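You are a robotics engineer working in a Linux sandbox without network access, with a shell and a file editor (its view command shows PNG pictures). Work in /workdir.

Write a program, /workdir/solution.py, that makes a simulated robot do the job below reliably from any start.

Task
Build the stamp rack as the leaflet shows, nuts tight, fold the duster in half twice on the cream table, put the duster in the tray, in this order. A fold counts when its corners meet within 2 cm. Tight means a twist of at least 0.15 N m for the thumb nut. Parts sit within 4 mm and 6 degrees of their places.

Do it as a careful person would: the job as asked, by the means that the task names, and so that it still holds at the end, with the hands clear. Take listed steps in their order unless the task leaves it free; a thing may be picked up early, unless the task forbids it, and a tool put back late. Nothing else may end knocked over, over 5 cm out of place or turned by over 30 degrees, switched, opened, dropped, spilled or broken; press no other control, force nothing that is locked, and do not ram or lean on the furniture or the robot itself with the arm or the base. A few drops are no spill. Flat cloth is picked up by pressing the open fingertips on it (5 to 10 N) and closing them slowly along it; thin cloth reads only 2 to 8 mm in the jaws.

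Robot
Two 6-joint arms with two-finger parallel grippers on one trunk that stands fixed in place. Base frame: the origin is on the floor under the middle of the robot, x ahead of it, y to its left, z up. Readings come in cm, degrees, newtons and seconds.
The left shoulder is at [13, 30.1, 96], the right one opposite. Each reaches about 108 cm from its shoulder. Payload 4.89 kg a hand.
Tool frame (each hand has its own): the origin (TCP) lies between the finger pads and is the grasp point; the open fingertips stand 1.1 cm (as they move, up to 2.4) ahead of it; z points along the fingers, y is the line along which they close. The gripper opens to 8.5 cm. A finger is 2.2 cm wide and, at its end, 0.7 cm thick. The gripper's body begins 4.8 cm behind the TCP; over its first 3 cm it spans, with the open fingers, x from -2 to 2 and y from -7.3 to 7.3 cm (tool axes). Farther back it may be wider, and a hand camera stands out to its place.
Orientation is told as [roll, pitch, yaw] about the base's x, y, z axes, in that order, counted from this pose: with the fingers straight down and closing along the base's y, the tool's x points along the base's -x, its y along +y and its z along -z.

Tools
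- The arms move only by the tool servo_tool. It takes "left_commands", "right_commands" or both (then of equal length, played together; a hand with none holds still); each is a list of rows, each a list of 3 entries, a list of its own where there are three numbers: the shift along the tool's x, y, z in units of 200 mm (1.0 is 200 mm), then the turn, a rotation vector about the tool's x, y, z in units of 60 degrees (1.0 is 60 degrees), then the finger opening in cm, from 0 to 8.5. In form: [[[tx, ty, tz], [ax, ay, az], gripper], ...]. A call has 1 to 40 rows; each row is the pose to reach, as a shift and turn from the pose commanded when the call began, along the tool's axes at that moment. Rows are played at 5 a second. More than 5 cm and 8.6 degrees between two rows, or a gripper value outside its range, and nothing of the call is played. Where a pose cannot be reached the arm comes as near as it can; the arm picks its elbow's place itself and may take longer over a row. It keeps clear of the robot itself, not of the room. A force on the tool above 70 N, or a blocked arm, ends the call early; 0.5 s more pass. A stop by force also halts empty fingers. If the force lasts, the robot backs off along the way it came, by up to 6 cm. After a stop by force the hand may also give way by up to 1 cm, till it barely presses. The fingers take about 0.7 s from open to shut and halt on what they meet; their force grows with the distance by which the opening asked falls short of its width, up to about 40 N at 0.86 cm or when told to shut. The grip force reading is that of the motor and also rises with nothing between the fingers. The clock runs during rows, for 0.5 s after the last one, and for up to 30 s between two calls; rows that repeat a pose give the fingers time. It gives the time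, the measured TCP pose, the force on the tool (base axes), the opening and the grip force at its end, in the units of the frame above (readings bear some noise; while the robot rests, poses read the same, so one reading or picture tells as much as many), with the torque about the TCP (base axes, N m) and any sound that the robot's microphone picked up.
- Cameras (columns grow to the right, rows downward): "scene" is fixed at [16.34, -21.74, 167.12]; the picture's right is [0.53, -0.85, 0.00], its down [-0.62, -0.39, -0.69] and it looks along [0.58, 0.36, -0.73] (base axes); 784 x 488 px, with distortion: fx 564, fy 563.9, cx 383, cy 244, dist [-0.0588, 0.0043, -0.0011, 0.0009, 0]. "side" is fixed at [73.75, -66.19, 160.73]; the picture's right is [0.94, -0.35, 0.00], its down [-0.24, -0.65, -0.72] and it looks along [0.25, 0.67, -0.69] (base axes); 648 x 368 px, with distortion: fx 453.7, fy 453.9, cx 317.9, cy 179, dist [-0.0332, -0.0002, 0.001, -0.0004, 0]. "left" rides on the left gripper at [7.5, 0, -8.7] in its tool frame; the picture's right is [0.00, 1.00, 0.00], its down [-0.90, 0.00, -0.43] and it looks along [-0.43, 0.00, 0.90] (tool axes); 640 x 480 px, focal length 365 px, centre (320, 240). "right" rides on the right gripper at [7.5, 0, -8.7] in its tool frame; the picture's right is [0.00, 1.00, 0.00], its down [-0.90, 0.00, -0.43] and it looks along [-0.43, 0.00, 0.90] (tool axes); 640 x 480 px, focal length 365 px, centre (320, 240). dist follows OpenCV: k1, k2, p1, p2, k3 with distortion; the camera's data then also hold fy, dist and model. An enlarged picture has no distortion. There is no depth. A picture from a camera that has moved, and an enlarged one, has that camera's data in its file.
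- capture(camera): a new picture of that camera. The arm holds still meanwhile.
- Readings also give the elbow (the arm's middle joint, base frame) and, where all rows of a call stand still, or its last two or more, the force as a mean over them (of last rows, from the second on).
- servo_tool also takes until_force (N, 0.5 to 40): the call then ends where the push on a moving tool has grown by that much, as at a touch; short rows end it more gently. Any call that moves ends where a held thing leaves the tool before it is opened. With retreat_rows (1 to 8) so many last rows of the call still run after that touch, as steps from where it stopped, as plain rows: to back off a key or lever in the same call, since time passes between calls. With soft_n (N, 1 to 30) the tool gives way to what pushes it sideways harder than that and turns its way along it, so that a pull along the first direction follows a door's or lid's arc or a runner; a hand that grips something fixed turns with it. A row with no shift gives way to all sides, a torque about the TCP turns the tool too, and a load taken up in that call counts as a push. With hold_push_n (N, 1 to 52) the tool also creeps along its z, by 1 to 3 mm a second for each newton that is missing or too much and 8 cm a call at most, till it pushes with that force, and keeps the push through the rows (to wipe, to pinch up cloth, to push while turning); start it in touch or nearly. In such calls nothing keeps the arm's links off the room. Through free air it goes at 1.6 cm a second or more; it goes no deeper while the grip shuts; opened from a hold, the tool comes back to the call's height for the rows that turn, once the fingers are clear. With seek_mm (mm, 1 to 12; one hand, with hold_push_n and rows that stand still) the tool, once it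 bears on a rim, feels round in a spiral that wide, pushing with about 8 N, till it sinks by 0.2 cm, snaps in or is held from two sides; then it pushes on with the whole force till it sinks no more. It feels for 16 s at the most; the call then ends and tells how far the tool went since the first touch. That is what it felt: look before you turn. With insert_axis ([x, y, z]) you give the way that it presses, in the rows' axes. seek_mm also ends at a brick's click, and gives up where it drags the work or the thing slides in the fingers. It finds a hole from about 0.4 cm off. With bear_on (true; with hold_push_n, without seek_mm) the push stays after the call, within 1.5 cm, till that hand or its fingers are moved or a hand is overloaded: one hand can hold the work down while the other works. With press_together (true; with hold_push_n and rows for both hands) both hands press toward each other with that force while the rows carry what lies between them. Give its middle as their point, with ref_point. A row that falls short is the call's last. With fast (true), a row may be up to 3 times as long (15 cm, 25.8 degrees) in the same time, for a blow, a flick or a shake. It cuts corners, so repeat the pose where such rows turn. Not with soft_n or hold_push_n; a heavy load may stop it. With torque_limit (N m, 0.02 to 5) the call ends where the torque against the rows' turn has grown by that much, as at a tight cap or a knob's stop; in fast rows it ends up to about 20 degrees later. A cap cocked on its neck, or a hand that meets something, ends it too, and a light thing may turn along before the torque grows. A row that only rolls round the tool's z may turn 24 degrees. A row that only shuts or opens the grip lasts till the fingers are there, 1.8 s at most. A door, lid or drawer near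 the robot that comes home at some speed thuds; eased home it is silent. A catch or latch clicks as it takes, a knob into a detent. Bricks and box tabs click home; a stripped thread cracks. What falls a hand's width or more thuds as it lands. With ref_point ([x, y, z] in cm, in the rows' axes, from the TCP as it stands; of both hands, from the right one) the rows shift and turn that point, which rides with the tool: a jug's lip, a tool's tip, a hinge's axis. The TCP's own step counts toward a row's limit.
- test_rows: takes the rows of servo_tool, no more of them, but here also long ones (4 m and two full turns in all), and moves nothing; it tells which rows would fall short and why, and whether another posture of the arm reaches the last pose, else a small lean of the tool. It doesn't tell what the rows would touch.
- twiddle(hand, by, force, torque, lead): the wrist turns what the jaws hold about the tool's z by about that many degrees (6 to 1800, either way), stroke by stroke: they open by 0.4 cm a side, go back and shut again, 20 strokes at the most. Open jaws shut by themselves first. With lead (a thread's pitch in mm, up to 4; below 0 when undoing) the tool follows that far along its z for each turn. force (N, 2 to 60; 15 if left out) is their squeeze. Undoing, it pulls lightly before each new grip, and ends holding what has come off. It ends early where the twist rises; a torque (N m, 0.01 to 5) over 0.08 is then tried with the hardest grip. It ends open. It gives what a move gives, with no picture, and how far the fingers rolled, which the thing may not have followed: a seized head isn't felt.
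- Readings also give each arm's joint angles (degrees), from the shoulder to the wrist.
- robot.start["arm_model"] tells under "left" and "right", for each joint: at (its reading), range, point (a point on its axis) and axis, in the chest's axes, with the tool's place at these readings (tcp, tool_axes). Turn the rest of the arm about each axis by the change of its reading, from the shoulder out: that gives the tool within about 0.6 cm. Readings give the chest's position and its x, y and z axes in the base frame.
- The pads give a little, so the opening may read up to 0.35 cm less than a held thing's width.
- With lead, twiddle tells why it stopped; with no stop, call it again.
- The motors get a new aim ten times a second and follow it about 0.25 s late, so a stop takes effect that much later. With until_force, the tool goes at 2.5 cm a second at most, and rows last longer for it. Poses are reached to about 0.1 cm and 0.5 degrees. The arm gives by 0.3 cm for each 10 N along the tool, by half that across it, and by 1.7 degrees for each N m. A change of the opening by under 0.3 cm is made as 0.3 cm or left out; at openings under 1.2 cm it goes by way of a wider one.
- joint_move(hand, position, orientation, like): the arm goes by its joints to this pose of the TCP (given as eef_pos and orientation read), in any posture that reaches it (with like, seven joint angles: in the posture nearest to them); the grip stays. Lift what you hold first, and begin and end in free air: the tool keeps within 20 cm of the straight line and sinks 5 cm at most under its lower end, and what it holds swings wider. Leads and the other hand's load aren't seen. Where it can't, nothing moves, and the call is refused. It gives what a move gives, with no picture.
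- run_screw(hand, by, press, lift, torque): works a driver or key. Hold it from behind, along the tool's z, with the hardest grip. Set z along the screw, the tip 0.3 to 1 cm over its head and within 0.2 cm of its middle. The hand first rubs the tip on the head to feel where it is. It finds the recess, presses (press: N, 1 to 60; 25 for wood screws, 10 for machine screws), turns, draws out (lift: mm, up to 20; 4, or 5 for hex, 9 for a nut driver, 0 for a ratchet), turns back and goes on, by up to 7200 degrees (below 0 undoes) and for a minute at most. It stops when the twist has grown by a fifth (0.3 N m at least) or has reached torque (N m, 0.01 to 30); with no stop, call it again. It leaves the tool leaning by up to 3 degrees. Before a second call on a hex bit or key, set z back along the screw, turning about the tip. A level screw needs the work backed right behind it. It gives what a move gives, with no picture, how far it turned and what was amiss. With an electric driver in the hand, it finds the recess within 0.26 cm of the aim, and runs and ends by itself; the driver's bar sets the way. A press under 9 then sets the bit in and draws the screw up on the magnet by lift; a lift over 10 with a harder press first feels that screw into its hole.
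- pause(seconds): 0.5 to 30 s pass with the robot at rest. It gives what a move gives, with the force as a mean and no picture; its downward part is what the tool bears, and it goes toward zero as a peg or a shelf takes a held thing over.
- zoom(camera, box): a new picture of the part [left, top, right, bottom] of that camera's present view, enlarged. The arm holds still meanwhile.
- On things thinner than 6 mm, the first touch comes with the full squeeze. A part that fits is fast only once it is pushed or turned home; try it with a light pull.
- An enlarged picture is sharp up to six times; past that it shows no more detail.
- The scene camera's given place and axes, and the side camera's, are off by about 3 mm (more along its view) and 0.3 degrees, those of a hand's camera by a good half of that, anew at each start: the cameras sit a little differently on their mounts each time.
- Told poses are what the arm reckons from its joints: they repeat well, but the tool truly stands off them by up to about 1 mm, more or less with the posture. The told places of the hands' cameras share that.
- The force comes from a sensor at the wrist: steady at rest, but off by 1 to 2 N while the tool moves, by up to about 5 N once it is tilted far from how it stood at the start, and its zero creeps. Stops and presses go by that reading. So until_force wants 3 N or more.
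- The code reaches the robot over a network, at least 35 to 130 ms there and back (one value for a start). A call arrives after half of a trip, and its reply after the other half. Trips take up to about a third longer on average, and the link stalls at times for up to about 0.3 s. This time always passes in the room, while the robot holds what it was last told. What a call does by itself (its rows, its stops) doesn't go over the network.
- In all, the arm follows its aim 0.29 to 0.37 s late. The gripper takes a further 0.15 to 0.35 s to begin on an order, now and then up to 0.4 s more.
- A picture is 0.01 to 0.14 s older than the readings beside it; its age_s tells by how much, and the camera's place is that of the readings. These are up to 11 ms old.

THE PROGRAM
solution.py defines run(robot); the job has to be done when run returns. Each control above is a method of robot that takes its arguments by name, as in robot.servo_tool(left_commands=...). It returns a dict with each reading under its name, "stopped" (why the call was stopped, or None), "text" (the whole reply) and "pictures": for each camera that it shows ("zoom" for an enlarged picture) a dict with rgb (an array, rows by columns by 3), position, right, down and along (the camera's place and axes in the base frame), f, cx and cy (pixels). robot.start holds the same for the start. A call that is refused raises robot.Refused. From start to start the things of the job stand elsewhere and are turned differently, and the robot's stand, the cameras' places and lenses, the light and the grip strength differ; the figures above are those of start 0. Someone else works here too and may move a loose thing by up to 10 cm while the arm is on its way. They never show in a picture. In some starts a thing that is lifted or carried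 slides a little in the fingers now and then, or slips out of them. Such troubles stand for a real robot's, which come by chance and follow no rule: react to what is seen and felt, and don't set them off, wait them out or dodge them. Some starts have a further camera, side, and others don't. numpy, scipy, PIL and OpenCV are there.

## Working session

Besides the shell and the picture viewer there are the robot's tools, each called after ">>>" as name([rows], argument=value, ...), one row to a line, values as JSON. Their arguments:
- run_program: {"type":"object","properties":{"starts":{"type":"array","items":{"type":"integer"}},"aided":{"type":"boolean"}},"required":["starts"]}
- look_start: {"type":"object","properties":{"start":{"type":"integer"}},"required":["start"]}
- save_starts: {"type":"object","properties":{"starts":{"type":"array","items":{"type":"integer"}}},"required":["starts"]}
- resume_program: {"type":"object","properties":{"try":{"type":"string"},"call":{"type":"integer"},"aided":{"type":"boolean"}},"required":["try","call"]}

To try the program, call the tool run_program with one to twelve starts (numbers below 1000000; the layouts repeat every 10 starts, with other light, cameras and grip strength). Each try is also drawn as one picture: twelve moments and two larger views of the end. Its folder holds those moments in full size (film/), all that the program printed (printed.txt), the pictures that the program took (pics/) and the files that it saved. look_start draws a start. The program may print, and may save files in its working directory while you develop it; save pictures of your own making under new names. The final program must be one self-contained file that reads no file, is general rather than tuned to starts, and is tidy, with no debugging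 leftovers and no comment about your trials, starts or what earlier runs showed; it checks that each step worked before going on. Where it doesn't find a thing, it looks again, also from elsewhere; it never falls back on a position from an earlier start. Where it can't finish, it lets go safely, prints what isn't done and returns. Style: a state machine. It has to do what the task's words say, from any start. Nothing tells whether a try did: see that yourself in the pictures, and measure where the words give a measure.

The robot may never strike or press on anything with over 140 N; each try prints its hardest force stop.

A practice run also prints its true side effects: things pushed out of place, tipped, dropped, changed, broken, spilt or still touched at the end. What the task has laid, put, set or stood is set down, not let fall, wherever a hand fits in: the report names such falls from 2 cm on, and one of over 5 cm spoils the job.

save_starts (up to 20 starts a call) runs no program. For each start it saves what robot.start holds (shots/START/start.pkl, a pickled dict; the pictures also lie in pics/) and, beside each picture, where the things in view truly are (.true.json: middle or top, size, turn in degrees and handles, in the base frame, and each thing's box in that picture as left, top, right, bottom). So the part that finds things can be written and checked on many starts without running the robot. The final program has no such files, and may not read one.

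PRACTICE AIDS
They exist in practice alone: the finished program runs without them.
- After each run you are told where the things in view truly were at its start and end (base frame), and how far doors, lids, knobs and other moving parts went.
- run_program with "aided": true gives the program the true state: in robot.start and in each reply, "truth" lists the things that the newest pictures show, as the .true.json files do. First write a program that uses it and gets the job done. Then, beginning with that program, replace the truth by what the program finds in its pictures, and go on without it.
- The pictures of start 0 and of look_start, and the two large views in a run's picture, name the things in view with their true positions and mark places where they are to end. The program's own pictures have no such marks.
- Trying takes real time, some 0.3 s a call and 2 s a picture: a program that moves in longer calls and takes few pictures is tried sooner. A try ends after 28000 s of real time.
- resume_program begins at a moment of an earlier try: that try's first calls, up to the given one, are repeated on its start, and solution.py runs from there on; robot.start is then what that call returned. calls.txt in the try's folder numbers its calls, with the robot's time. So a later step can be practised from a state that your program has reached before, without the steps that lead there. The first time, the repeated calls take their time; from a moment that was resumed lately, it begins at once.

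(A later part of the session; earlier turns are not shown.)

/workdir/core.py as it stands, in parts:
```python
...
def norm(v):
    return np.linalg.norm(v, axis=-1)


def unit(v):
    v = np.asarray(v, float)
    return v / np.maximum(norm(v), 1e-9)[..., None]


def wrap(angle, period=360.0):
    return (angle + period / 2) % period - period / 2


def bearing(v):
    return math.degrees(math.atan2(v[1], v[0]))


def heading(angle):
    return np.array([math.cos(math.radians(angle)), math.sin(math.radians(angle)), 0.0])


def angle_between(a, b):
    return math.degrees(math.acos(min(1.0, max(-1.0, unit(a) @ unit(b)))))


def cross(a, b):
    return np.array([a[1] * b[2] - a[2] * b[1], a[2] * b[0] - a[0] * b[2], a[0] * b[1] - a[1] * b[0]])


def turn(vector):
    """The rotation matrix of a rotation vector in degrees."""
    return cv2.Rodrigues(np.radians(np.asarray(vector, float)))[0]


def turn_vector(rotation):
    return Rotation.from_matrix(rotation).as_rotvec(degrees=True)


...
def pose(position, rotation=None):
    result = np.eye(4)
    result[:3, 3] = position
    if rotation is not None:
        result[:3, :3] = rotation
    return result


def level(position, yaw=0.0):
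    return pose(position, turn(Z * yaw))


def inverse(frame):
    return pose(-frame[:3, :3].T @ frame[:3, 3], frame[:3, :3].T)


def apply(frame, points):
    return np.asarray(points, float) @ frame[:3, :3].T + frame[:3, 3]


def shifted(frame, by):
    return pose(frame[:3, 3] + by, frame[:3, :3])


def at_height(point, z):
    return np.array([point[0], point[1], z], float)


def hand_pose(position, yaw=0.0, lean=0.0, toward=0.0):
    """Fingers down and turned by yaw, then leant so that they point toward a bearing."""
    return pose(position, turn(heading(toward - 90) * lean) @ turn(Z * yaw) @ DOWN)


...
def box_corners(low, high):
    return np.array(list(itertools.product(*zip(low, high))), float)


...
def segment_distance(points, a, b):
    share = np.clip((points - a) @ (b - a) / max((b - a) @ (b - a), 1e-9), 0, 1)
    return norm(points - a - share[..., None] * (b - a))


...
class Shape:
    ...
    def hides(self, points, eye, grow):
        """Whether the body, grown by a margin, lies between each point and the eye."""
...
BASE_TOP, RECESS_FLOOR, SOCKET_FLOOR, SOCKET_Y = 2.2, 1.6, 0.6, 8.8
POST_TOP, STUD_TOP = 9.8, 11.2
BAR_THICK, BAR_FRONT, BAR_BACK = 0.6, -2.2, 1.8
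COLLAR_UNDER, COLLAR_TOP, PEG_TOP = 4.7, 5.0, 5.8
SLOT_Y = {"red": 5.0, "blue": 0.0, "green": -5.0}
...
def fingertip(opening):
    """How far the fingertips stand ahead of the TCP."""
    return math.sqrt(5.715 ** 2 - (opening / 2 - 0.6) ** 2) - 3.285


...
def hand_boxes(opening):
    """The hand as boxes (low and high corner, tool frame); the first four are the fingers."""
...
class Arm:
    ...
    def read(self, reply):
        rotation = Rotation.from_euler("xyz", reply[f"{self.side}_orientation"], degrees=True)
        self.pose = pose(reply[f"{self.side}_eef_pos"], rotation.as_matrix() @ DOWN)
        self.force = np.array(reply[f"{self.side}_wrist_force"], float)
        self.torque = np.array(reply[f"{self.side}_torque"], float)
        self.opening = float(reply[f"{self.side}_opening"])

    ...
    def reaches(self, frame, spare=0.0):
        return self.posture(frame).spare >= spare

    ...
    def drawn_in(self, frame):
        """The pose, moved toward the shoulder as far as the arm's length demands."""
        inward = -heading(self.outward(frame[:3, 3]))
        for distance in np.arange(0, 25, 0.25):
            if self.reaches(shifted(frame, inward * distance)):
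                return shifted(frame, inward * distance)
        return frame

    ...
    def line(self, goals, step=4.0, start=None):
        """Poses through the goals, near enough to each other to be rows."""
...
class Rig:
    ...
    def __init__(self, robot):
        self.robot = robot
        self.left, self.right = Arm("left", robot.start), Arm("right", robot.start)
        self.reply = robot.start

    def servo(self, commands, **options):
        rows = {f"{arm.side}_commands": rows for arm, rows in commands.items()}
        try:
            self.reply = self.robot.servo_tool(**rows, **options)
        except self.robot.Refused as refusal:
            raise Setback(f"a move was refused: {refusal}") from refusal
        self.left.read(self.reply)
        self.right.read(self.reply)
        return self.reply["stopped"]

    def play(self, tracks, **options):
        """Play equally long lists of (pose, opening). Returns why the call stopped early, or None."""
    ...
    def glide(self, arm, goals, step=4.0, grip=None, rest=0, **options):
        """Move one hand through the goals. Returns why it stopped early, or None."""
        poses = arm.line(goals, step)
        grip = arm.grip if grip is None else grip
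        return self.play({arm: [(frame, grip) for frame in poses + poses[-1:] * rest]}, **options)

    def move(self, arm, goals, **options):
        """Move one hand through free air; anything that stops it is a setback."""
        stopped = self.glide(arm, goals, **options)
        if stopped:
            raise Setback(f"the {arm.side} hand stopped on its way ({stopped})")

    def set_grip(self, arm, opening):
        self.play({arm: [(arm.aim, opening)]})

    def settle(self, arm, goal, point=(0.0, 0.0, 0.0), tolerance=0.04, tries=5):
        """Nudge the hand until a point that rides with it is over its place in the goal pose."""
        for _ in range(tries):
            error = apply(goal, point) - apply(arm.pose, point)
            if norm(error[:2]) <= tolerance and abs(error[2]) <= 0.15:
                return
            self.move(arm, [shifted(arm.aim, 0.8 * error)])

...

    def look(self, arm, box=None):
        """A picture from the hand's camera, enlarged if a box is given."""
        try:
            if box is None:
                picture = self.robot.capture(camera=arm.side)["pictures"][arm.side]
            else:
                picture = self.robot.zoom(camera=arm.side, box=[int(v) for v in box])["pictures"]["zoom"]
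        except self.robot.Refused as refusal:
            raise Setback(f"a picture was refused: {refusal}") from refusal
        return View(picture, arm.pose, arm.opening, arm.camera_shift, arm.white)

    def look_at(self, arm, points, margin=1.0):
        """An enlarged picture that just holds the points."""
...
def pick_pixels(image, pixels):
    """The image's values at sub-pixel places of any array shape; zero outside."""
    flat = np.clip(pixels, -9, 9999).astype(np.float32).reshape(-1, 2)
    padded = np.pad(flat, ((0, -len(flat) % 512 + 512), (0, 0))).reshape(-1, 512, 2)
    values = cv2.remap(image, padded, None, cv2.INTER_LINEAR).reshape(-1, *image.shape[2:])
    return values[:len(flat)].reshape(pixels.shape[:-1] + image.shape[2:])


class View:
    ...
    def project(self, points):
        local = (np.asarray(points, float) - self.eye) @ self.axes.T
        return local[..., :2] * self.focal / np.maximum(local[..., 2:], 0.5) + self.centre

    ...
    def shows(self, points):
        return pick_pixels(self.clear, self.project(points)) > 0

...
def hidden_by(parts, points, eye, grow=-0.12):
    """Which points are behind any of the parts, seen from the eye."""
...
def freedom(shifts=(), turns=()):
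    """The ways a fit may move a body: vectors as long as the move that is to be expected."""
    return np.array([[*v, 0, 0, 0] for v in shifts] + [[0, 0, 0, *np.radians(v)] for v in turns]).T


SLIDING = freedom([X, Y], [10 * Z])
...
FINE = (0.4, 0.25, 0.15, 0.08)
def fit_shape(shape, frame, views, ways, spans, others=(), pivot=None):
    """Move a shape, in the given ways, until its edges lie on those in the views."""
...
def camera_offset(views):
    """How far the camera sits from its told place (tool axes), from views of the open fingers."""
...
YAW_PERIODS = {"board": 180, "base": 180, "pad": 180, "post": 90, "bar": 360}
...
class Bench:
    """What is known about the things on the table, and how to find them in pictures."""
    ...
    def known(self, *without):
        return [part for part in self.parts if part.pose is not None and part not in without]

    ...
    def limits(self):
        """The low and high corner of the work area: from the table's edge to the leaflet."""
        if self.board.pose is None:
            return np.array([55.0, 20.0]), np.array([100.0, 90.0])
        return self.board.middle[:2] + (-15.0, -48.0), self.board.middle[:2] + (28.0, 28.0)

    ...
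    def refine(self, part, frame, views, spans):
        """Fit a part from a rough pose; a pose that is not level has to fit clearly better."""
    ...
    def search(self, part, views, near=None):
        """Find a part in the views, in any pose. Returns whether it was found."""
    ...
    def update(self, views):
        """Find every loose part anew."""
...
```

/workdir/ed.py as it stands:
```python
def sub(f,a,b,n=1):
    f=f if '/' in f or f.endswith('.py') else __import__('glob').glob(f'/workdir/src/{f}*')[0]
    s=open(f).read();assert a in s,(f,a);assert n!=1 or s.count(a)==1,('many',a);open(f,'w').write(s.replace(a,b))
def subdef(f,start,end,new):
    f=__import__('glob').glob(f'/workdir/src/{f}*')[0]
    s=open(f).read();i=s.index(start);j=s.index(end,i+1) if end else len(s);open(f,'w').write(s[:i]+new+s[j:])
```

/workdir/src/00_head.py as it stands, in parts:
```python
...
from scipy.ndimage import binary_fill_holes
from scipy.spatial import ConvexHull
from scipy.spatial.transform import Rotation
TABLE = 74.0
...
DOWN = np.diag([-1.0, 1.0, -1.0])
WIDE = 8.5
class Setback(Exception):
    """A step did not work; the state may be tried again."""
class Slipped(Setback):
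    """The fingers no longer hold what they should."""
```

```bash
cd /workdir && cat > src/50_plan.py <<'E'
# ---------------------------------------------------------------- grips and paths

Grasp = namedtuple("Grasp", "frame width yaw slant cost")
Plan = namedtuple("Plan", "part grasp opening target cost")

ACROSS, QUARTERS, ALL_ROUND = (90, -90), (0, 90, -90, 180), range(0, 360, 15)
# Where a part may be gripped: the point between the pads, the width there, how far the
# fingertips pass that point, and the hand's yaws. The first of each list is preferred.
GRIPS = {
    "base": [((0, y, 1.9), 7.0, 0.9, ACROSS) for y in (0, -4, 4)],
    "pad": [((0, 0, 1.3), 4.6, 0.35, ACROSS), ((0, 0, 1.3), 7.2, 0.3, (0, 180)),
            ((0, -1.8, 1.3), 4.6, 0.35, ACROSS), ((0, 1.8, 1.3), 4.6, 0.35, ACROSS)],
    "post": [((0, 0, 8.0), 1.6, 2.0, QUARTERS), ((0, 0, 5.5), 1.6, 0.15, QUARTERS),
             ((0, 0, 8.0), 1.6, 0.15, QUARTERS), ((0, 0, 2.5), 1.6, 0.15, QUARTERS)],
    "bar": [((-0.2, y, 0.3), 4.0, depth, ACROSS) for depth in (0.8, 0.15) for y in (2.5, -2.5)],
    "nut": [((0, 0, 0.8), 2.45, depth, ALL_ROUND) for depth in (0.48, 0.25)],
    "stamp": [((0, 0, 4.93), 2.2, 0.68, ALL_ROUND), ((0, 0, 1.1), 3.2, 0.55, ALL_ROUND)],
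    "knob": [((0, 0, 1.45), 2.6, depth, ALL_ROUND) for depth in (0.85, 0.35)],
}
# The gap on each side between pad and part, and the room round the hand: from easy to tight.
LEEWAYS = ((1.1, 0.7), (0.7, 0.35), (0.4, 0.12))


@lru_cache(maxsize=None)
def grasps_of(kind):
    """All the tool poses, in the part's frame, that grip a kind of part."""
    grasps = []
    for rank, (anchor, width, depth, yaws) in enumerate(GRIPS[kind]):
        for yaw, slant in itertools.product(yaws, [*range(-180, 180, 10), -65, -55, -5, 5, 55, 65]):
            sides = (0.0,) if abs(slant) <= 20 else (0.0, -0.5, 0.5)
            cants = (0, -5, 5, -10, 10) if kind == "base" else (0,)
            for side, cant in itertools.product(sides, cants):
                frame = level(anchor, yaw) @ pose((0, 0, 0), turn(Y * slant) @ turn(X * cant) @ DOWN)
                frame = frame @ pose((side, 0, depth - fingertip(width)))
                grasps.append(Grasp(frame, width, yaw, slant, 4 * rank + 8 * abs(side) + abs(cant)))
    return grasps


class Space:
    """The obstacles on the table as points, for testing poses of the hand and its load."""

    def __init__(self, bench, *without):
        self.parts = bench.known(*without)
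        clouds = [part.cloud for part in self.parts] + [bench.heaps + Z * up for up in (0.0, 2.0, 4.0)]
        self.points = np.concatenate(clouds)
        self.points = self.points[self.points[:, 2] > TABLE + 0.15]
        self.points = self.points[np.argsort(self.points[:, 2])]
        self.far = bench.limits[1][0]

    def hits(self, frame, boxes):
        """Whether any obstacle lies in one of the boxes, which are given in the frame."""
        low, high = boxes[:, 0], boxes[:, 1]
        lowest = frame[2, 3] + np.minimum(low * frame[2, :3], high * frame[2, :3]).sum(1).min()
        points = apply(inverse(frame), self.points[np.searchsorted(self.points[:, 2], lowest):])
        points = points[((points > low.min(0)) & (points < high.max(0))).all(1)][:, None]
        return ((points > low) & (points < high)).all(2).any()

    def admits_hand(self, arm, frame, opening, room, under=0.1):
        """Whether the hand fits at a pose, with some room round it and under its fingertips."""
        boxes = hand_boxes(round(opening, 1)).copy()
        margins = np.tile([room, room, under], (len(boxes), 1))
        margins[4:] += 0.3
        margins[-1] += 0.5
        lows = frame[2, 3] + np.minimum(boxes[:, 0] * frame[2, :3], boxes[:, 1] * frame[2, :3]).sum(1)
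        fars = frame[0, 3] + np.maximum(boxes[:, 0] * frame[0, :3], boxes[:, 1] * frame[0, :3]).sum(1)
        if (lows < TABLE + margins[:, 2]).any() or (fars > self.far + 0.25 * (lows - TABLE)).any():
            return False
        if self.hits(frame, boxes + np.stack([-margins, margins], 1)):
            return False
        if frame[2, 2] > -0.8:
            joints = arm.posture(frame).joints
            return joints[:, 2].min() > TABLE + 7 and all(
                segment_distance(self.points[::5], a, b).min() > 6.5 for a, b in zip(joints, joints[1:]))
        return True

    def admits_part(self, part, frame, room):
        """Whether a part's bounding box, grown by some room, is free at a pose."""
        hull = part.shape.hull
        return not self.hits(frame, np.array([[hull.min(0) - room, hull.max(0) + room]]))

    def covers(self, part):
        """Whether something lies on the part or over it."""
        local = apply(inverse(part.pose), self.points)
        local = local[norm((self.points - part.middle)[:, :2]) < part.shape.radius]
        local = local[part.shape.depth(local) < 0] if len(local) else local
        return len(local) and part.shape.hides(local, apply(inverse(part.pose), part.middle - 999 * Z), -0.3).sum() > 2


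class Planner:
    """Chooses grips, places to put things down, and paths."""

    def __init__(self, bench, arm):
        self.bench, self.arm = bench, arm

    def strain(self, frame):
        """How awkward a pose of the hand is; None if the arm cannot take it."""
        posture = self.arm.posture(frame)
        if posture.spare < 0:
            return None
        lean, camera_low = angle_between(frame[:3, 2], -Z), max(-frame[2, 0], 0)
        return (abs(posture.roll) / 25 + max(1.5 - posture.spare, 0) * 3 + (lean / 20) ** 2
                + 25 * camera_low ** 2 + 40 * abs(frame[2, 1]))

    def leeway(self, space, frame, width):
        """The index of the easiest of LEEWAYS with which the hand gets to a pose, or None."""
        if not space.admits_hand(self.arm, frame, width + 0.5, 0.0):
            return None
        way = [frame] + [shifted(frame, by) for by in (-2 * frame[:3, 2], -5 * frame[:3, 2], 3 * Z)]
        for index, (gap, room) in enumerate(LEEWAYS):
            if all(space.admits_hand(self.arm, at, min(width + 2 * gap, WIDE), room) for at in way):
                return index
        return None

    def picks(self, part, grasps):
        """The grasps that the arm can take on a part as it lies, with their costs."""
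        for grasp in grasps:
            frame = part.pose @ grasp.frame
            if frame[2, 2] < -0.38 and abs(frame[2, 1]) < 0.4 and (strain := self.strain(frame)) is not None:
                yield grasp.cost + strain, grasp

    @staticmethod
    def clears_itself(part, grasp):
        """Whether the pads alone touch the part."""
        boxes = hand_boxes(round(grasp.width + (0.7 if part.kind == "base" else 0.2), 1))
        points = apply(inverse(grasp.frame), part.shape.cloud)[:, None]
        return not ((points > boxes[:, 0]) & (points < boxes[:, 1])).all(2).any()

    def best(self, part, options, targets_for, *without):
        """The cheapest plan among (cost, grasp) options; targets_for gives a grasp's (cost, pose) targets."""
        space, best, tried = Space(self.bench, part, *without), None, 0
        if space.covers(part):
            return None
        for cost, grasp in sorted(options, key=lambda option: option[0]):
            if (best and cost >= best.cost) or tried >= (12 if best else 40):
                break
            tight = self.leeway(space, part.pose @ grasp.frame, grasp.width)
            if tight is None or not self.clears_itself(part, grasp):
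                continue
            tried += 1
            strains = [(extra, self.strain(target @ grasp.frame), target) for extra, target in targets_for(grasp)]
            targets = [(extra + strain, target) for extra, strain, target in strains if strain is not None]
            for extra, target in sorted(targets, key=lambda entry: entry[0])[:30]:
                total = cost + 5 * tight + extra
                if best and total >= best.cost:
                    break
                cramped = self.leeway(space, target @ grasp.frame, grasp.width)
                if cramped is not None and not (best and total + 5 * cramped >= best.cost):
                    opening = min(grasp.width + 2 * LEEWAYS[tight][0], WIDE)
                    best = Plan(part, grasp, opening, target, total + 5 * cramped)
        return best

    def mounting(self, part, target, *without):
        """A plan to take an upright part straight to a pose, or None."""
        if part.tilt > (3 if part.round else 8):
            return None
        slant = {"nut": 0, "stamp": 5, "knob": 10}.get(part.kind, 20)
        grasps = [grasp for grasp in grasps_of(part.kind) if abs(grasp.slant) <= slant
                  and (grasp.cost == 0 or part.kind in ("pad", "bar", "base"))]
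        options = [(cost + 0.3 * abs(grasp.slant), grasp) for cost, grasp in self.picks(part, grasps)]

        def targets_for(grasp):
            if part.kind in ("nut", "knob"):
                return [(0, target @ level((0, 0, 0), yaw - grasp.yaw)) for yaw in (0, 90, -90)]
            period = YAW_PERIODS.get(part.kind, 360)
            nearest = period * round(wrap(part.yaw - bearing(target[:3, 0])) / period)
            return [(15 * abs(k), target @ level((0, 0, 0), nearest + k * period)) for k in (0, -1, 1)]

        return self.best(part, options, targets_for, *without)

    def free_spots(self, part):
        """Places on the bare table, in easy reach, with their costs."""
        grid = self.bench.grid(2.5).reshape(-1, 3)
        offset = grid - self.bench.board.middle
        grid = grid[(offset[:, 0] > -8) & (offset[:, 0] < 13) & (np.abs(offset[:, 1] + 6) < 28)]
        points = Space(self.bench, part).points[::4]
        room = KDTree(points[:, :2]).query(grid[:, :2])[0] - part.shape.radius
        costs = 0.08 * norm(grid - part.middle) + 1.5 * np.maximum(6 - room, 0)
        spots = []
        for k in np.argsort(costs):
            if room[k] > 1.5 and all(norm(grid[k] - spot) > 4 for _, spot in spots):
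                spots.append((costs[k], grid[k]))
        return spots[:10]

    def layings(self, part, grasp, tilts, spots):
        """Poses in which a gripped part is put down on the table, with their costs."""
        for tilt in tilts:
            rotation = turn(Y * tilt) @ turn(-Z * grasp.yaw)
            hand = pose((0, 0, 0), rotation) @ grasp.frame
            if hand[2, 2] < -0.38:
                tips = apply(hand, box_corners(*hand_boxes(grasp.width)[0]))[:, 2].min()
                height = max(-(part.shape.hull @ rotation[2]).min(), 0.12 - tips)
                for (cost, spot), yaw in itertools.product(spots, range(0, 360, 30)):
                    yield cost, level(spot + Z * height, yaw) @ pose((0, 0, 0), rotation)

    def restaging(self, part, *without):
        """A plan to put a part down in the open: upright, or else as near to upright as can be."""
        picks, spots = list(self.picks(part, grasps_of(part.kind))), self.free_spots(part)
        sideways = () if part.kind == "bar" else (90, -90)
        for tilts in ((0,), sideways if part.tilt > 45 else (), (180,) if part.tilt > 135 else ()):
            leans = [min((abs(wrap(grasp.slant + tilt)) for tilt in tilts), default=180) for _, grasp in picks]
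            options = [(cost + (lean / 20) ** 2, grasp) for (cost, grasp), lean in zip(picks, leans) if lean < 68]
            plan = self.best(part, options, lambda grasp: self.layings(part, grasp, tilts, spots), *without)
            if plan:
                return plan
        return None

    def next_move(self, part, target):
        """What to do first to get a part to a pose: mount it, or else restage it or a neighbour."""
        plan = self.mounting(part, target)
        if plan:
            return plan, True
        loose = [other for other in self.bench.known(part, self.bench.base, self.bench.board) if not other.fitted]
        near = [other for other in loose if other.round and min(
            norm(other.middle - middle) for middle in (part.middle, target[:3, 3])) < part.shape.radius + 8]
        plans = itertools.chain(
            (self.restaging(other) for other in near if self.mounting(part, target, other)),
            (self.restaging(other) for other in [part] if part is not self.bench.base),
            (self.restaging(other) for other in sorted(near, key=lambda other: norm(other.middle - part.middle))))
        return next(filter(None, plans), None), False

    def route(self, goal, opening, load=None, hold=None):
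        """Waypoints to a pose: up, across at the lowest safe height, and down."""
        arm, space = self.arm, Space(self.bench, load)
        far = norm((goal[:3, 3] - arm.aim[:3, 3])[:2]) > 8
        lowest = TABLE + 16.5 if far and load is None else min(arm.aim[2, 3], goal[2, 3])

        def free(frame):
            if load is not None and not (apply(frame @ hold, load.shape.hull)[:, 2].min() > TABLE + 1
                                         and space.admits_part(load, frame @ hold, 1.2)):
                return False
            return space.admits_hand(arm, frame, opening, 1.2, 1.2)

        for height in np.arange(lowest, max(lowest, TABLE + 27) + 1, 1.5):
            first, last = (arm.drawn_in(shifted(end, Z * max(height - end[2, 3], 0))) for end in (arm.aim, goal))
            if all(free(frame) for frame in arm.line([last], 1.5, first)[:-1]):
                break
        return [first, last, goal]
E
cat > src/60_handling.py <<'E'
# ---------------------------------------------------------------- taking and carrying

class Handler:
    """Finds, takes, carries and puts down the kit's parts with one hand."""

    def __init__(self, rig, arm):
        self.rig, self.arm = rig, arm
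        self.bench = Bench()
        self.planner = Planner(self.bench, arm)
        self.load = self.grasp = self.hold = self.hold_bias = None

    @property
    def load_pose(self):
        return self.arm.pose @ self.hold

    def travel(self, goal, opening=None):
        """Go to a pose over whatever is in the way."""
        arm, goal = self.arm, self.arm.drawn_in(goal)
        opening = arm.grip if opening is None else opening
        poses, start = [], arm.aim
        for corner in self.planner.route(goal, max(opening, arm.opening), self.load, self.hold):
            if not np.allclose(corner, start, atol=0.02):
                poses += arm.line([corner], 3.0 if self.load else 4.5, start) + [corner]
                start = corner
        track = [(arm.drawn_in(frame), opening if k else arm.grip) for k, frame in enumerate(poses)]
        stopped = self.rig.play({arm: track or [(goal, opening)]})
        self.check_hold()
        if stopped:
            raise Setback(f"the hand stopped on its way ({stopped})")
        if not self.load and abs(arm.opening - opening) > 0.35:
            self.rig.set_grip(arm, opening)

    def check_hold(self):
        if self.load and self.arm.opening < self.grasp.width - 0.45:
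            part, self.load = self.load, None
            part.pose = None
            raise Slipped(f"the {part.name} slipped out of the fingers")

    def rise(self, by):
        self.rig.move(self.arm, [self.arm.drawn_in(shifted(self.arm.aim, Z * by))], step=1.5)

    def survey(self, attempt=0):
        """Look over the work area from four places, others at each attempt, and find the loose parts."""
        bench, views = self.bench, []
        if bench.board.pose is None:
            self.travel(hand_pose((68, self.arm.shoulder[1] + (14, 0, 28)[attempt % 3], TABLE + 30)), WIDE)
            views.append(self.rig.look(self.arm))
            if not bench.search(bench.board, views):
                raise Setback("the kit's board is not in sight")
        middle = at_height(bench.board.middle, TABLE + 25) + (5 * heading(130 * attempt) if attempt else 0)
        for offset in ((-9, 11, 0), (6, 11, 0), (6, -13, 0), (-9, -13, 0)):
            self.travel(hand_pose(middle + offset), WIDE)
            views.append(self.rig.look(self.arm))
        bench.update(views)
        self.show("survey", views)  #DEV

    def inspect(self, part):
        """Find how exactly a part lies, from two near viewpoints."""
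        middle, views = part.middle, []
        axis = part.pose[:3, 2]
        across = unit(at_height(axis, 0)) if part.kind == "nut" and abs(axis[2]) < 0.5 else Y
        for side in (1, -1):
            eye = at_height(middle, TABLE + 20) + 8 * side * across
            eye[0] = min(eye[0], middle[0] + 6) - 0.5 * part.shape.radius
            self.travel(hand_pose(eye), WIDE)
            views.append(self.rig.look_at(self.arm, [middle], part.shape.radius + 2.5))
        if not self.bench.search(part, views, middle):
            part.pose = None
            raise Setback(f"the {part.name} is no longer where it was")
        if part.round and abs(part.pose[2, 2]) < 0.99:
            across = unit(cross(Z, part.pose[:3, 2]))
            part.pose[:3, :2] = np.c_[cross(across, part.pose[:3, 2]), across]
        self.show("inspect", views, part)  #DEV

    def find_label(self, part):
        """Turn an upright stamp's frame so that its lettering faces the frame's front."""
        angles = np.arange(0, 360, 3)
        outward = np.array([heading(angle) for angle in angles])
        ink, best = np.zeros(len(angles)), np.zeros(len(angles))
        for yaw in (0, 115, -115):
            self.travel(hand_pose(at_height(part.middle, TABLE + 17) - 6 * heading(yaw), yaw), WIDE)
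            view = self.rig.look_at(self.arm, part.cloud)
            self.confirm(part, view)
            band = part.pose[:3, 3] + 1.62 * outward[:, None] + np.arange(0.7, 1.4, 0.04)[:, None] * Z
            pale = pick_pixels(view.image, view.project(band))
            pale = (pale.min(-1) > 0.7 * pale.max(-1)).mean(1)
            facing = (unit(view.eye - band[:, 0]) * outward).sum(1) * view.shows(band[:, 0])
            facing[hidden_by(self.bench.known(part), band[:, 0], view.eye)] = 0
            better = facing > np.maximum(best, 0.17)
            ink[better], best[better] = pale[better], facing[better]
            lettered = ink > 0.15
            if lettered.sum() > 8:
                mean = bearing(outward[lettered].sum(0))
                spread = wrap(angles[lettered] - mean)
                spread = spread[np.abs(spread) < 60]
                middle = mean + (spread.min(initial=0) + spread.max(initial=0)) / 2
                part.pose = level(part.pose[:3, 3], middle + 180)
                if (best[np.abs(wrap(angles - middle)) < 50] > 0).all():
                    break
        self.show("label", [view], part, "".join("#" if i > 0.15 else "." if b else " " for i, b in zip(ink, best)))  #DEV

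    def confirm(self, part, view):
        """Refine a part's pose from one view; it is a setback if the part is not there."""
        fit = self.bench.refine(part, part.pose, [view], (0.7,) + FINE)
        self.note("confirm", part, f"{fit.score:.2f}/{fit.seen}", fit.pose[:3, 3] - part.pose[:3, 3])  #DEV
        if fit.score < 0.33 or norm(apply(fit.pose, part.shape.middle) - part.middle) > 0.9:
            self.show("gone", [view], part)  #DEV
            part.pose = None
            raise Setback(f"the {part.name} is no longer where it was")
        part.pose = fit.pose

    def take(self, plan):
        """Look at a part once more from close by, grip it and lift it."""
        arm, part, grasp = self.arm, plan.part, plan.grasp
        self.note("take", part, f"yaw {grasp.yaw} slant {grasp.slant} w {grasp.width} op {plan.opening:.1f} cost {plan.cost:.0f}", plan.target[:3, 3])  #DEV
        self.travel(part.pose @ grasp.frame @ pose(-Z * (7.5 if part.kind == "post" else 5.0)), plan.opening)
        view = self.rig.look_at(arm, part.cloud)
        self.confirm(part, view)
        self.show("hover", [view], part)  #DEV
        goal = part.pose @ grasp.frame
        near = arm.drawn_in(goal @ pose(-Z * (5.8 if part.kind == "post" else 2.5)))
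        self.rig.move(arm, [near], step=1.5, rest=1)
        self.rig.settle(arm, near, tolerance=0.08, tries=2)
        self.rig.glide(arm, [shifted(arm.aim, goal[:3, 3] - near[:3, 3])], step=0.5, until_force=7)
        if norm(arm.position - goal[:3, 3]) > 0.3:
            raise Setback(f"the fingers met something on their way to the {part.name}")
        self.rig.set_grip(arm, 0)
        self.note("grip", part, arm.opening, arm.position - goal[:3, 3], arm.force)  #DEV
        if abs(arm.opening - grasp.width) > 0.35:
            self.rig.set_grip(arm, plan.opening)
            raise Setback(f"the fingers did not get the {part.name} squarely")
        error = apply(inverse(arm.pose), goal[:3, 3]) * (1, 0, 1)
        self.load, self.grasp, self.hold = part, grasp, shifted(inverse(grasp.frame), error)
        self.learn_hold()
        self.rise(3.0)
        self.check_hold()

    def fit_hold(self, view, shifts, turns):
        """The load's pose in the tool frame, fitted to a view with shifts and turns along the tool's axes."""
        axes = view.tool[:3, :3].T
        ways = freedom(axes * np.array(shifts)[:, None], axes * np.array(turns)[:, None])
        pivot = apply(inverse(self.hold), Z * (fingertip(self.grasp.width) - 0.7))
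        fit = fit_shape(self.load.shape, view.tool @ self.hold, [view], ways, (0.8,) + FINE, pivot=pivot)
        return fit._replace(pose=inverse(view.tool) @ fit.pose)

    def look_at_load(self):
        return self.rig.look_at(self.arm, apply(self.load_pose, self.load.shape.hull))

    def learn_hold(self):
        """Measure how the load sits in the fingers while it still rests where it was."""
        view = self.look_at_load()
        fit = self.fit_hold(view, (0.3, 0.3, 0.0), (0, 0, 0))
        self.note("hold", self.load, f"{fit.score:.2f}/{fit.seen}", fit.pose[:3, 3] - self.hold[:3, 3])  #DEV
        if fit.score > 0.3:
            self.hold = fit.pose
        self.hold_bias = inverse(self.fit_hold(view, (0.2, 0.1, 1.0), (0, 10, 0)).pose) @ self.hold

    def watch_hold(self):
        """Measure whether the load has slid in the fingers since it was taken."""
        view = self.look_at_load()
        fit = self.fit_hold(view, (0.2, 0.1, 1.0), (0, 10, 0))
        hull, hold = self.load.shape.hull, fit.pose @ self.hold_bias
        self.note("watch", self.load, f"{fit.score:.2f}/{fit.seen}", hold[:3, 3] - self.hold[:3, 3], turn_vector(hold[:3, :3] @ self.hold[:3, :3].T))  #DEV
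        if fit.score > 0.25 and norm(apply(hold, hull) - apply(self.hold, hull)).max() > 0.15:
            self.hold = hold
        self.load.pose = self.load_pose; self.show("held", [view], self.load)  #DEV
        if fit.score <= 0.25:
            raise Setback(f"the {self.load.name} has shifted in the fingers")

    def hand_for(self, frame):
        """The tool pose that brings the load to a pose."""
        return frame @ inverse(self.hold)

    def lower(self, by, force, step=0.15):
        """Go straight down until something pushes back. Returns whether it did."""
        stopped = self.rig.glide(self.arm, [shifted(self.arm.aim, -Z * by)], step=step, until_force=force)
        self.check_hold()
        return bool(stopped)

    def release(self, gap=0.7, back=4.5):
        """Let go of the load and draw the hand back from it."""
        arm, part = self.arm, self.load
        part.pose, self.load = self.load_pose, None
        self.rig.set_grip(arm, min(self.grasp.width + 2 * gap, WIDE))
        away = unit(Z - arm.aim[:3, 2]) * back
        self.rig.move(arm, [arm.drawn_in(shifted(arm.aim, share * away)) for share in (0.4, 1)], step=1.5)

    def put_down(self, target):
        """Carry the load to a pose on the table and set it down there."""
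        self.travel(shifted(self.hand_for(target), 2.5 * Z))
        self.lower(3.2, 4, step=0.25)
        self.release(back=7.0 if self.load.kind == "post" else 4.5)

    def put_aside(self):
        """Set the load down at some free place, the way up that the hand holds it."""
        part, rotation = self.load, self.arm.aim[:3, :3] @ self.hold[:3, :3]
        part.pose, space = self.load_pose, Space(self.bench, part)
        targets = [pose(spot - Z * (part.shape.hull @ rotation[2]).min(), rotation)
                   for _, spot in self.planner.free_spots(part)]
        for target in targets:
            hand = shifted(self.hand_for(target), 0.6 * Z)
            if self.arm.reaches(hand) and space.admits_hand(self.arm, hand, self.grasp.width + 1.4, 0.3):
                return self.put_down(target)
        raise Setback(f"there is no room to put the {part.name} down")

    def restage(self, plan):
        """Move a part into the open, standing it up on the way."""
        self.take(plan)
        self.put_down(plan.target)
        self.inspect(plan.part)

    def fetch(self, parts, target):
        """Take one of the parts with a grip that can bring it to the target pose."""
        parts = [part for part in parts if part.pose is not None]
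        if not parts:
            raise Setback("the next part is not in sight")
        plans = [(self.planner.mounting(part, target), part) for part in parts]
        part = min(plans, key=lambda entry: entry[0].cost if entry[0] else 999 + entry[1].tilt)[1]
        if part.round or part.tilt > 2:
            self.inspect(part)
        for _ in range(5):
            if part.kind == "stamp" and part.tilt < 3:
                self.find_label(part)
            plan, direct = self.planner.next_move(part, target)
            if plan and plan.part is not part:
                self.inspect(plan.part)
                plan, direct = self.planner.next_move(part, target)
            if plan is None:
                break
            if direct:
                self.take(plan)
                return plan
            self.restage(plan)
        raise Setback(f"the hand cannot get at the {part.name}")

    def note(self, *a): pass  #DEV
    def show(self, *a): pass  #DEV
E
cat > src/70_rack.py <<'E'
# ---------------------------------------------------------------- building the rack

Place = namedtuple("Place", "kind colour frame entry")

BAR_UNDER = SOCKET_FLOOR + POST_TOP
BAR_TOP = BAR_UNDER + BAR_THICK
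# The leaflet's steps in order: each part's place on the base, and how far above it the part first engages.
PLACES = [
    Place("pad", "purple", pose((0, 0, RECESS_FLOOR)), BASE_TOP - RECESS_FLOOR),
    *(Place("post", "walnut", pose((0, y, SOCKET_FLOOR)), BASE_TOP - SOCKET_FLOOR) for y in (-SOCKET_Y, SOCKET_Y)),
    Place("bar", "beech", pose((0, 0, BAR_UNDER)), STUD_TOP - POST_TOP),
    *(Place("nut", "brass", pose((0, y, BAR_TOP)), STUD_TOP - POST_TOP - BAR_THICK) for y in (-SOCKET_Y, SOCKET_Y)),
    *(Place("stamp", colour, pose((0, y, BAR_TOP - COLLAR_UNDER)), 1.1) for colour, y in SLOT_Y.items()),
    *(Place("knob", "black", pose((0, y, BAR_TOP + COLLAR_TOP - COLLAR_UNDER)), PEG_TOP - COLLAR_TOP)
      for y in SLOT_Y.values()),
]
PECKS = [np.zeros(3)] + [radius * heading(angle) for radius, angles in (
    (0.17, (0, 180, 60, 240, 120, 300)), (0.32, (0, 180, 36, 216, 144, 324, 72, 252, 108, 288))) for angle in angles]
LOW_CORNERS = ((-1, 1), (-1, -1), (-1, 1))
ROLL_LIMIT = 155
THREAD_PITCH = 0.1


class Builder(Handler):
    """Puts the kit's parts in their places, one at a time."""

    def __init__(self, rig, arm):
        super().__init__(rig, arm)
        self.filled = {}

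    def target(self, place):
        return self.bench.base.pose @ place.frame

    def nearest_fitted(self, kind, target):
        return min((part for part in self.filled.values() if part.kind == kind),
                   key=lambda part: norm(part.pose[:2, 3] - target[:2, 3]))

    def spare_at(self, base_pose):
        """How much of the arm's length is left at the farther nut, were the base at this pose."""
        return min(self.arm.posture(hand_pose(apply(base_pose, (0, y, BAR_TOP + 3.5)))).spare
                   for y in (-SOCKET_Y, SOCKET_Y))

    def draw_base_near(self):
        """Move the base a little toward the robot if the far nut could not be reached."""
        base = self.bench.base
        if self.spare_at(base.pose) > 0.9:
            return
        outward = self.arm.outward(base.middle)
        yaw = base.yaw + np.clip(wrap(outward - base.yaw), -8, 8)
        for distance in np.arange(0, 4.3, 0.2):
            target = level(base.pose[:3, 3] - distance * heading(outward), yaw)
            if self.spare_at(target) > 2.2:
                break
        for part in self.bench.known(base, self.bench.board):
            if not part.fitted and base.shape.depth(apply(inverse(target), part.cloud)).max() > -0.5:
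                self.inspect(part)
                plan = self.planner.restaging(part)
                if plan:
                    self.restage(plan)
        self.fetch([base], target)
        self.put_down(target)
        base.pose = level(at_height(base.pose[:3, 3], TABLE), base.yaw)
        self.inspect(base)

    def sight(self, part, point, radius, ways=freedom([X, Y])):
        """Refine a standing part's pose from an enlarged view round one of its points. Returns the shift."""
        view = self.rig.look_at(self.arm, [apply(part.pose, point)], radius)
        if self.load:
            self.load.pose = self.load_pose
        fit = fit_shape(part.shape, part.pose, [view], ways, (0.6,) + FINE, self.bench.known(part), point)
        shift = apply(fit.pose, point) - apply(part.pose, point)
        self.note("sight", part, f"{fit.score:.2f}/{fit.seen}", shift)  #DEV
        if fit.score < 0.25 or norm(shift) > 1.0:
            self.show("lost", [view], part)  #DEV
            raise Setback(f"the {part.name} is not where it should be")
        part.pose = fit.pose
        self.show("sight", [view], part)  #DEV
        return shift

    def height_over(self, target):
        return self.load_pose[2, 3] - target[2, 3]

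    def hold_at(self, frame, point=(0.0, 0.0, 0.0), tries=4):
        """Bring the load to a pose, with one of its points right on its place."""
        goal = self.hand_for(frame)
        self.rig.move(self.arm, [goal], step=1.0, rest=1)
        self.rig.settle(self.arm, goal, apply(self.hold, point), tries=tries)
        self.check_hold()

    def peck(self, target, entry, depth, force):
        """Lower the load onto a stud or peg, trying round about until it sinks by the given depth."""
        for offset in PECKS:
            self.hold_at(shifted(target, offset + Z * (entry + 0.4)))
            self.lower(entry + 0.7 + 0.05 * force, force)
            self.note("peck", self.load, offset, f"{self.height_over(target):.2f}/{entry:.2f}", self.load_pose[:2, 3] - target[:2, 3])  #DEV
            if self.height_over(target) < entry - depth:
                return
            self.rise(0.4)
        raise Setback(f"the {self.load.name} does not go on")

    def corner_first(self, target, entry):
        """Put a block into its hollow: one corner dips in and finds the hollow's corner, the rest follows."""
        half = self.load.shape.hull.max(0)[:2]
        for attempt, corner in enumerate(LOW_CORNERS):
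            pivot, out = np.array([*(half * corner), 0]), np.array([*corner, 0]) * (0.2 + 0.08 * attempt)
            tilt = np.degrees([-corner[1] * 0.085 / half[1], corner[0] * 0.085 / half[0], 0])

            def at(shift, height, share):
                return target @ pose(pivot + shift + Z * height, turn(tilt * share)) @ pose(-pivot)

            self.hold_at(at(-out, entry + 0.5, 1), pivot, tries=2)
            self.lower(1.3, 3.5)
            rim = apply(inverse(target) @ self.load_pose, pivot)[2]
            self.rig.glide(self.arm, [self.hand_for(at(0.9 * out, rim - 0.12, 1))], step=0.09)
            way = [at(0.9 * out, rim - 0.25, 0.5), at(0.8 * out, rim - 0.3, 0), at(0.8 * out, -0.6, 0)]
            self.rig.glide(self.arm, [self.hand_for(frame) for frame in way], step=0.18, until_force=9)
            self.check_hold()
            self.note("corner", self.load, f"rim {rim - entry:.2f} h {self.height_over(target):.2f}", self.arm.force, angle_between(self.load_pose[:3, 2], Z))  #DEV
            if self.height_over(target) < entry - 0.25:
                self.rig.glide(self.arm, [self.hand_for(pose(self.load_pose[:3, 3], target[:3, :3]))], step=0.2)
                self.lower(self.height_over(target) + 0.7, 8)
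                if self.height_over(target) < 0.3:
                    return
            self.rise(entry + 0.8 - self.height_over(target))
        raise Setback(f"the {self.load.name} does not go into the base")

    def fit_pad(self, place, target):
        base = self.bench.base
        relative = inverse(base.pose) @ target
        self.sight(base, Z * BASE_TOP, 9.0, SLIDING)
        self.corner_first(base.pose @ relative, place.entry)

    def fit_post(self, place, target):
        shift = self.sight(self.bench.base, at_height(place.frame[:3, 3], BASE_TOP), 4.0)
        self.corner_first(shifted(target, shift), place.entry)

    def fit_bar(self, place, target):
        studs, hand = [], self.arm.aim
        for y in (-SOCKET_Y, SOCKET_Y):
            post = self.nearest_fitted("post", target @ pose(Y * y))
            beside = apply(post.pose, Z * STUD_TOP) - 4.0 * hand[:3, 0] - 4.5 * target[:3, 0]
            self.travel(pose(at_height(beside, hand[2, 3]), hand[:3, :3]))
            self.sight(post, Z * POST_TOP, 2.2)
            studs.append(apply(post.pose, Z * STUD_TOP))
        self.note("studs", self.load, norm(studs[1] - studs[0]))  #DEV
        target = level(at_height(np.mean(studs, 0), target[2, 3]), bearing(studs[1] - studs[0]) - 90)
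        self.travel(shifted(self.hand_for(target), Z * (place.entry + 1.6)))
        self.watch_hold()
        self.peck(target, place.entry, 0.9, 4.5)
        self.lower(self.height_over(target) + 0.6, 7)

    def fit_nut(self, place, target):
        post = self.nearest_fitted("post", target)
        if angle_between(self.hold[:3, 2], -Z) > 4:
            raise Setback("the nut has tipped in the fingers")
        self.sight(post, Z * STUD_TOP, 1.6)
        target = pose(at_height(apply(post.pose, Z * STUD_TOP), target[2, 3]), target[:3, :3])
        self.hold_at(shifted(target, 0.7 * self.arm.aim[:3, 1] + Z * (place.entry + 0.5)), tries=0)
        if not self.lower(1.3, 4):
            raise Setback("the nut did not meet the stud")
        stud = self.height_over(target)
        self.rise(0.4)
        self.peck(target, stud, 0.14, 4)
        self.screw_down()

    def screw_down(self):
        """Turn the nut stroke by stroke until it bears on the bar, then tighten it under a push."""
        arm, turned = self.arm, 0.0
        while True:
            roll = arm.posture(arm.pose).roll
            stroke = roll + ROLL_LIMIT
            stopped = self.rig.roll(arm, stroke, 0, THREAD_PITCH * stroke / 360, torque_limit=0.1)
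            self.check_hold()
            turned += roll - arm.posture(arm.pose).roll
            self.note("stroke", self.load, round(turned), arm.position, arm.force, arm.torque[2], bool(stopped))  #DEV
            if turned > 3400:
                raise Setback("the nut does not take the thread")
            if not stopped or arm.posture(arm.pose).roll < 45 - ROLL_LIMIT:
                back = arm.posture(arm.pose).roll - (0 if stopped else ROLL_LIMIT)
                self.rig.roll(arm, back, self.grasp.width + 1.0, lead_in=3 if stopped else 1, end_grip=0)
                self.check_hold()
            if stopped and self.rig.roll(arm, 35, 0, step=1.0, lead_in=5, hold_push_n=12, torque_limit=0.3):
                break
        self.note("tight", self.load, round(turned), arm.position, arm.posture(arm.pose).roll, self.rig.reply["stopped"][:70])  #DEV
        if turned < 1200:
            raise Setback("the nut binds before it is down")

    def fit_stamp(self, place, target):
        bar = self.nearest_fitted("bar", target)
        self.sight(bar, at_height(place.frame[:3, 3], BAR_THICK), 4.0)
        target = pose(at_height(apply(bar.pose, place.frame[:3, 3]), target[2, 3]), target[:3, :3])
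        front = -self.bench.base.pose[:3, 0]
        self.hold_at(shifted(target, 4.2 * front + Z * place.entry), Z * COLLAR_UNDER, tries=3)
        self.rig.glide(self.arm, [shifted(self.arm.aim, -4.2 * front)], step=0.4, until_force=4)
        self.check_hold()
        self.note("slid", self.load, self.load_pose[:3, 3] - target[:3, 3], self.arm.force)  #DEV
        if norm((self.load_pose[:3, 3] - target[:3, 3])[:2]) > 0.35:
            raise Setback(f"the {self.load.name} does not go into its slot")
        self.lower(place.entry + 0.2, 3.5)

    def fit_knob(self, place, target):
        stamp = self.nearest_fitted("stamp", target)
        self.sight(stamp, Z * COLLAR_TOP, 1.8)
        target = pose(at_height(apply(stamp.pose, Z * PEG_TOP), target[2, 3]), target[:3, :3])
        self.peck(target, place.entry, 0.4, 9)
        for force in (27, 38):
            self.lower(2.5, force, step=0.12)
            self.note("press", self.load, force, self.height_over(target), "snap" in self.rig.heard)  #DEV
            if "snap" in self.rig.heard:
                return
        raise Setback("the knob does not snap on")

    def fit(self, index):
        """Fetch a part for one of PLACES, put it there and check that it sits there."""
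        place = PLACES[index]
        parts = [part for part in self.bench.parts
                 if (part.kind, part.colour) == (place.kind, place.colour) and not part.fitted]
        plan = self.fetch(parts, self.target(place))
        part, front = plan.part, -self.bench.base.pose[:3, 0]
        waiting = 5.5 * front + Z * (place.entry + 2.0) if place.kind == "stamp" else Z * (place.entry + 4.0)
        self.travel(shifted(self.hand_for(plan.target), waiting))
        self.watch_hold()
        self.rig.heard = ""
        getattr(self, f"fit_{place.kind}")(place, plan.target)
        self.release(gap=0.5, back=7.0 if place.kind == "post" else 5.0)
        seat = pose(at_height(part.pose[:3, 3], plan.target[2, 3]), plan.target[:3, :3])
        part.pose = seat
        view = self.rig.look_at(self.arm, part.cloud)
        self.confirm(part, view)
        self.show("fitted", [view], part)  #DEV
        part.fitted, self.filled[index] = True, part
E
python3 - <<'E'
import sys;sys.path.insert(0,'/workdir')
from ed import *
sub('00','import ConvexHull','import ConvexHull, KDTree')
sub('20','''        self.reply = robot.start
''','''        self.reply = robot.start
        self.heard = ""
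''')
sub('20','''        self.right.read(self.reply)
''','''        self.right.read(self.reply)
        self.heard += "".join(line for line in self.reply["text"].splitlines() if "heard" in line)
''')
sub('20','''    def look(self, arm, box=None):''','''    def calibrate(self, arm):
        """Learn the table's white and, from the open fingers, where the hand's camera really sits."""
        if arm.opening < WIDE - 0.2:
            self.set_grip(arm, WIDE)
        arm.white = self.look(arm).white
        shift, score = camera_offset([self.look(arm, (left, 270, left + 160, 390)) for left in (80, 400)])
        if score > 0.5:
            arm.camera_shift = arm.camera_shift + shift

    def look(self, arm, box=None):''')
E
grep -h -B1 -A1 "heard" runs/009_start0/printed.txt | cut -c1-200 | head -5
```

```text
push14 [90.69 53.14 88.38] [0.0, -0.5, 0.1] F [-0.8 -1.1  2.5] Tz 0.0 op 2.6 40.0 t 323.6 stopped in row 11 F
push22 [90.68 53.1  88.28] [-0.3, -0.6, 0.1] F [-0.7 -1.6  3. ] Tz -0.01 op 2.6 40.3 t 327.6 heard: snap | stopped in row 16 F
push30 [90.66 53.11 88.25] [-0.1, -0.6, 0.1] F [-1.1 -2.1 28.9] Tz -0.02 op 2.6 40.2 t 331.4 
```

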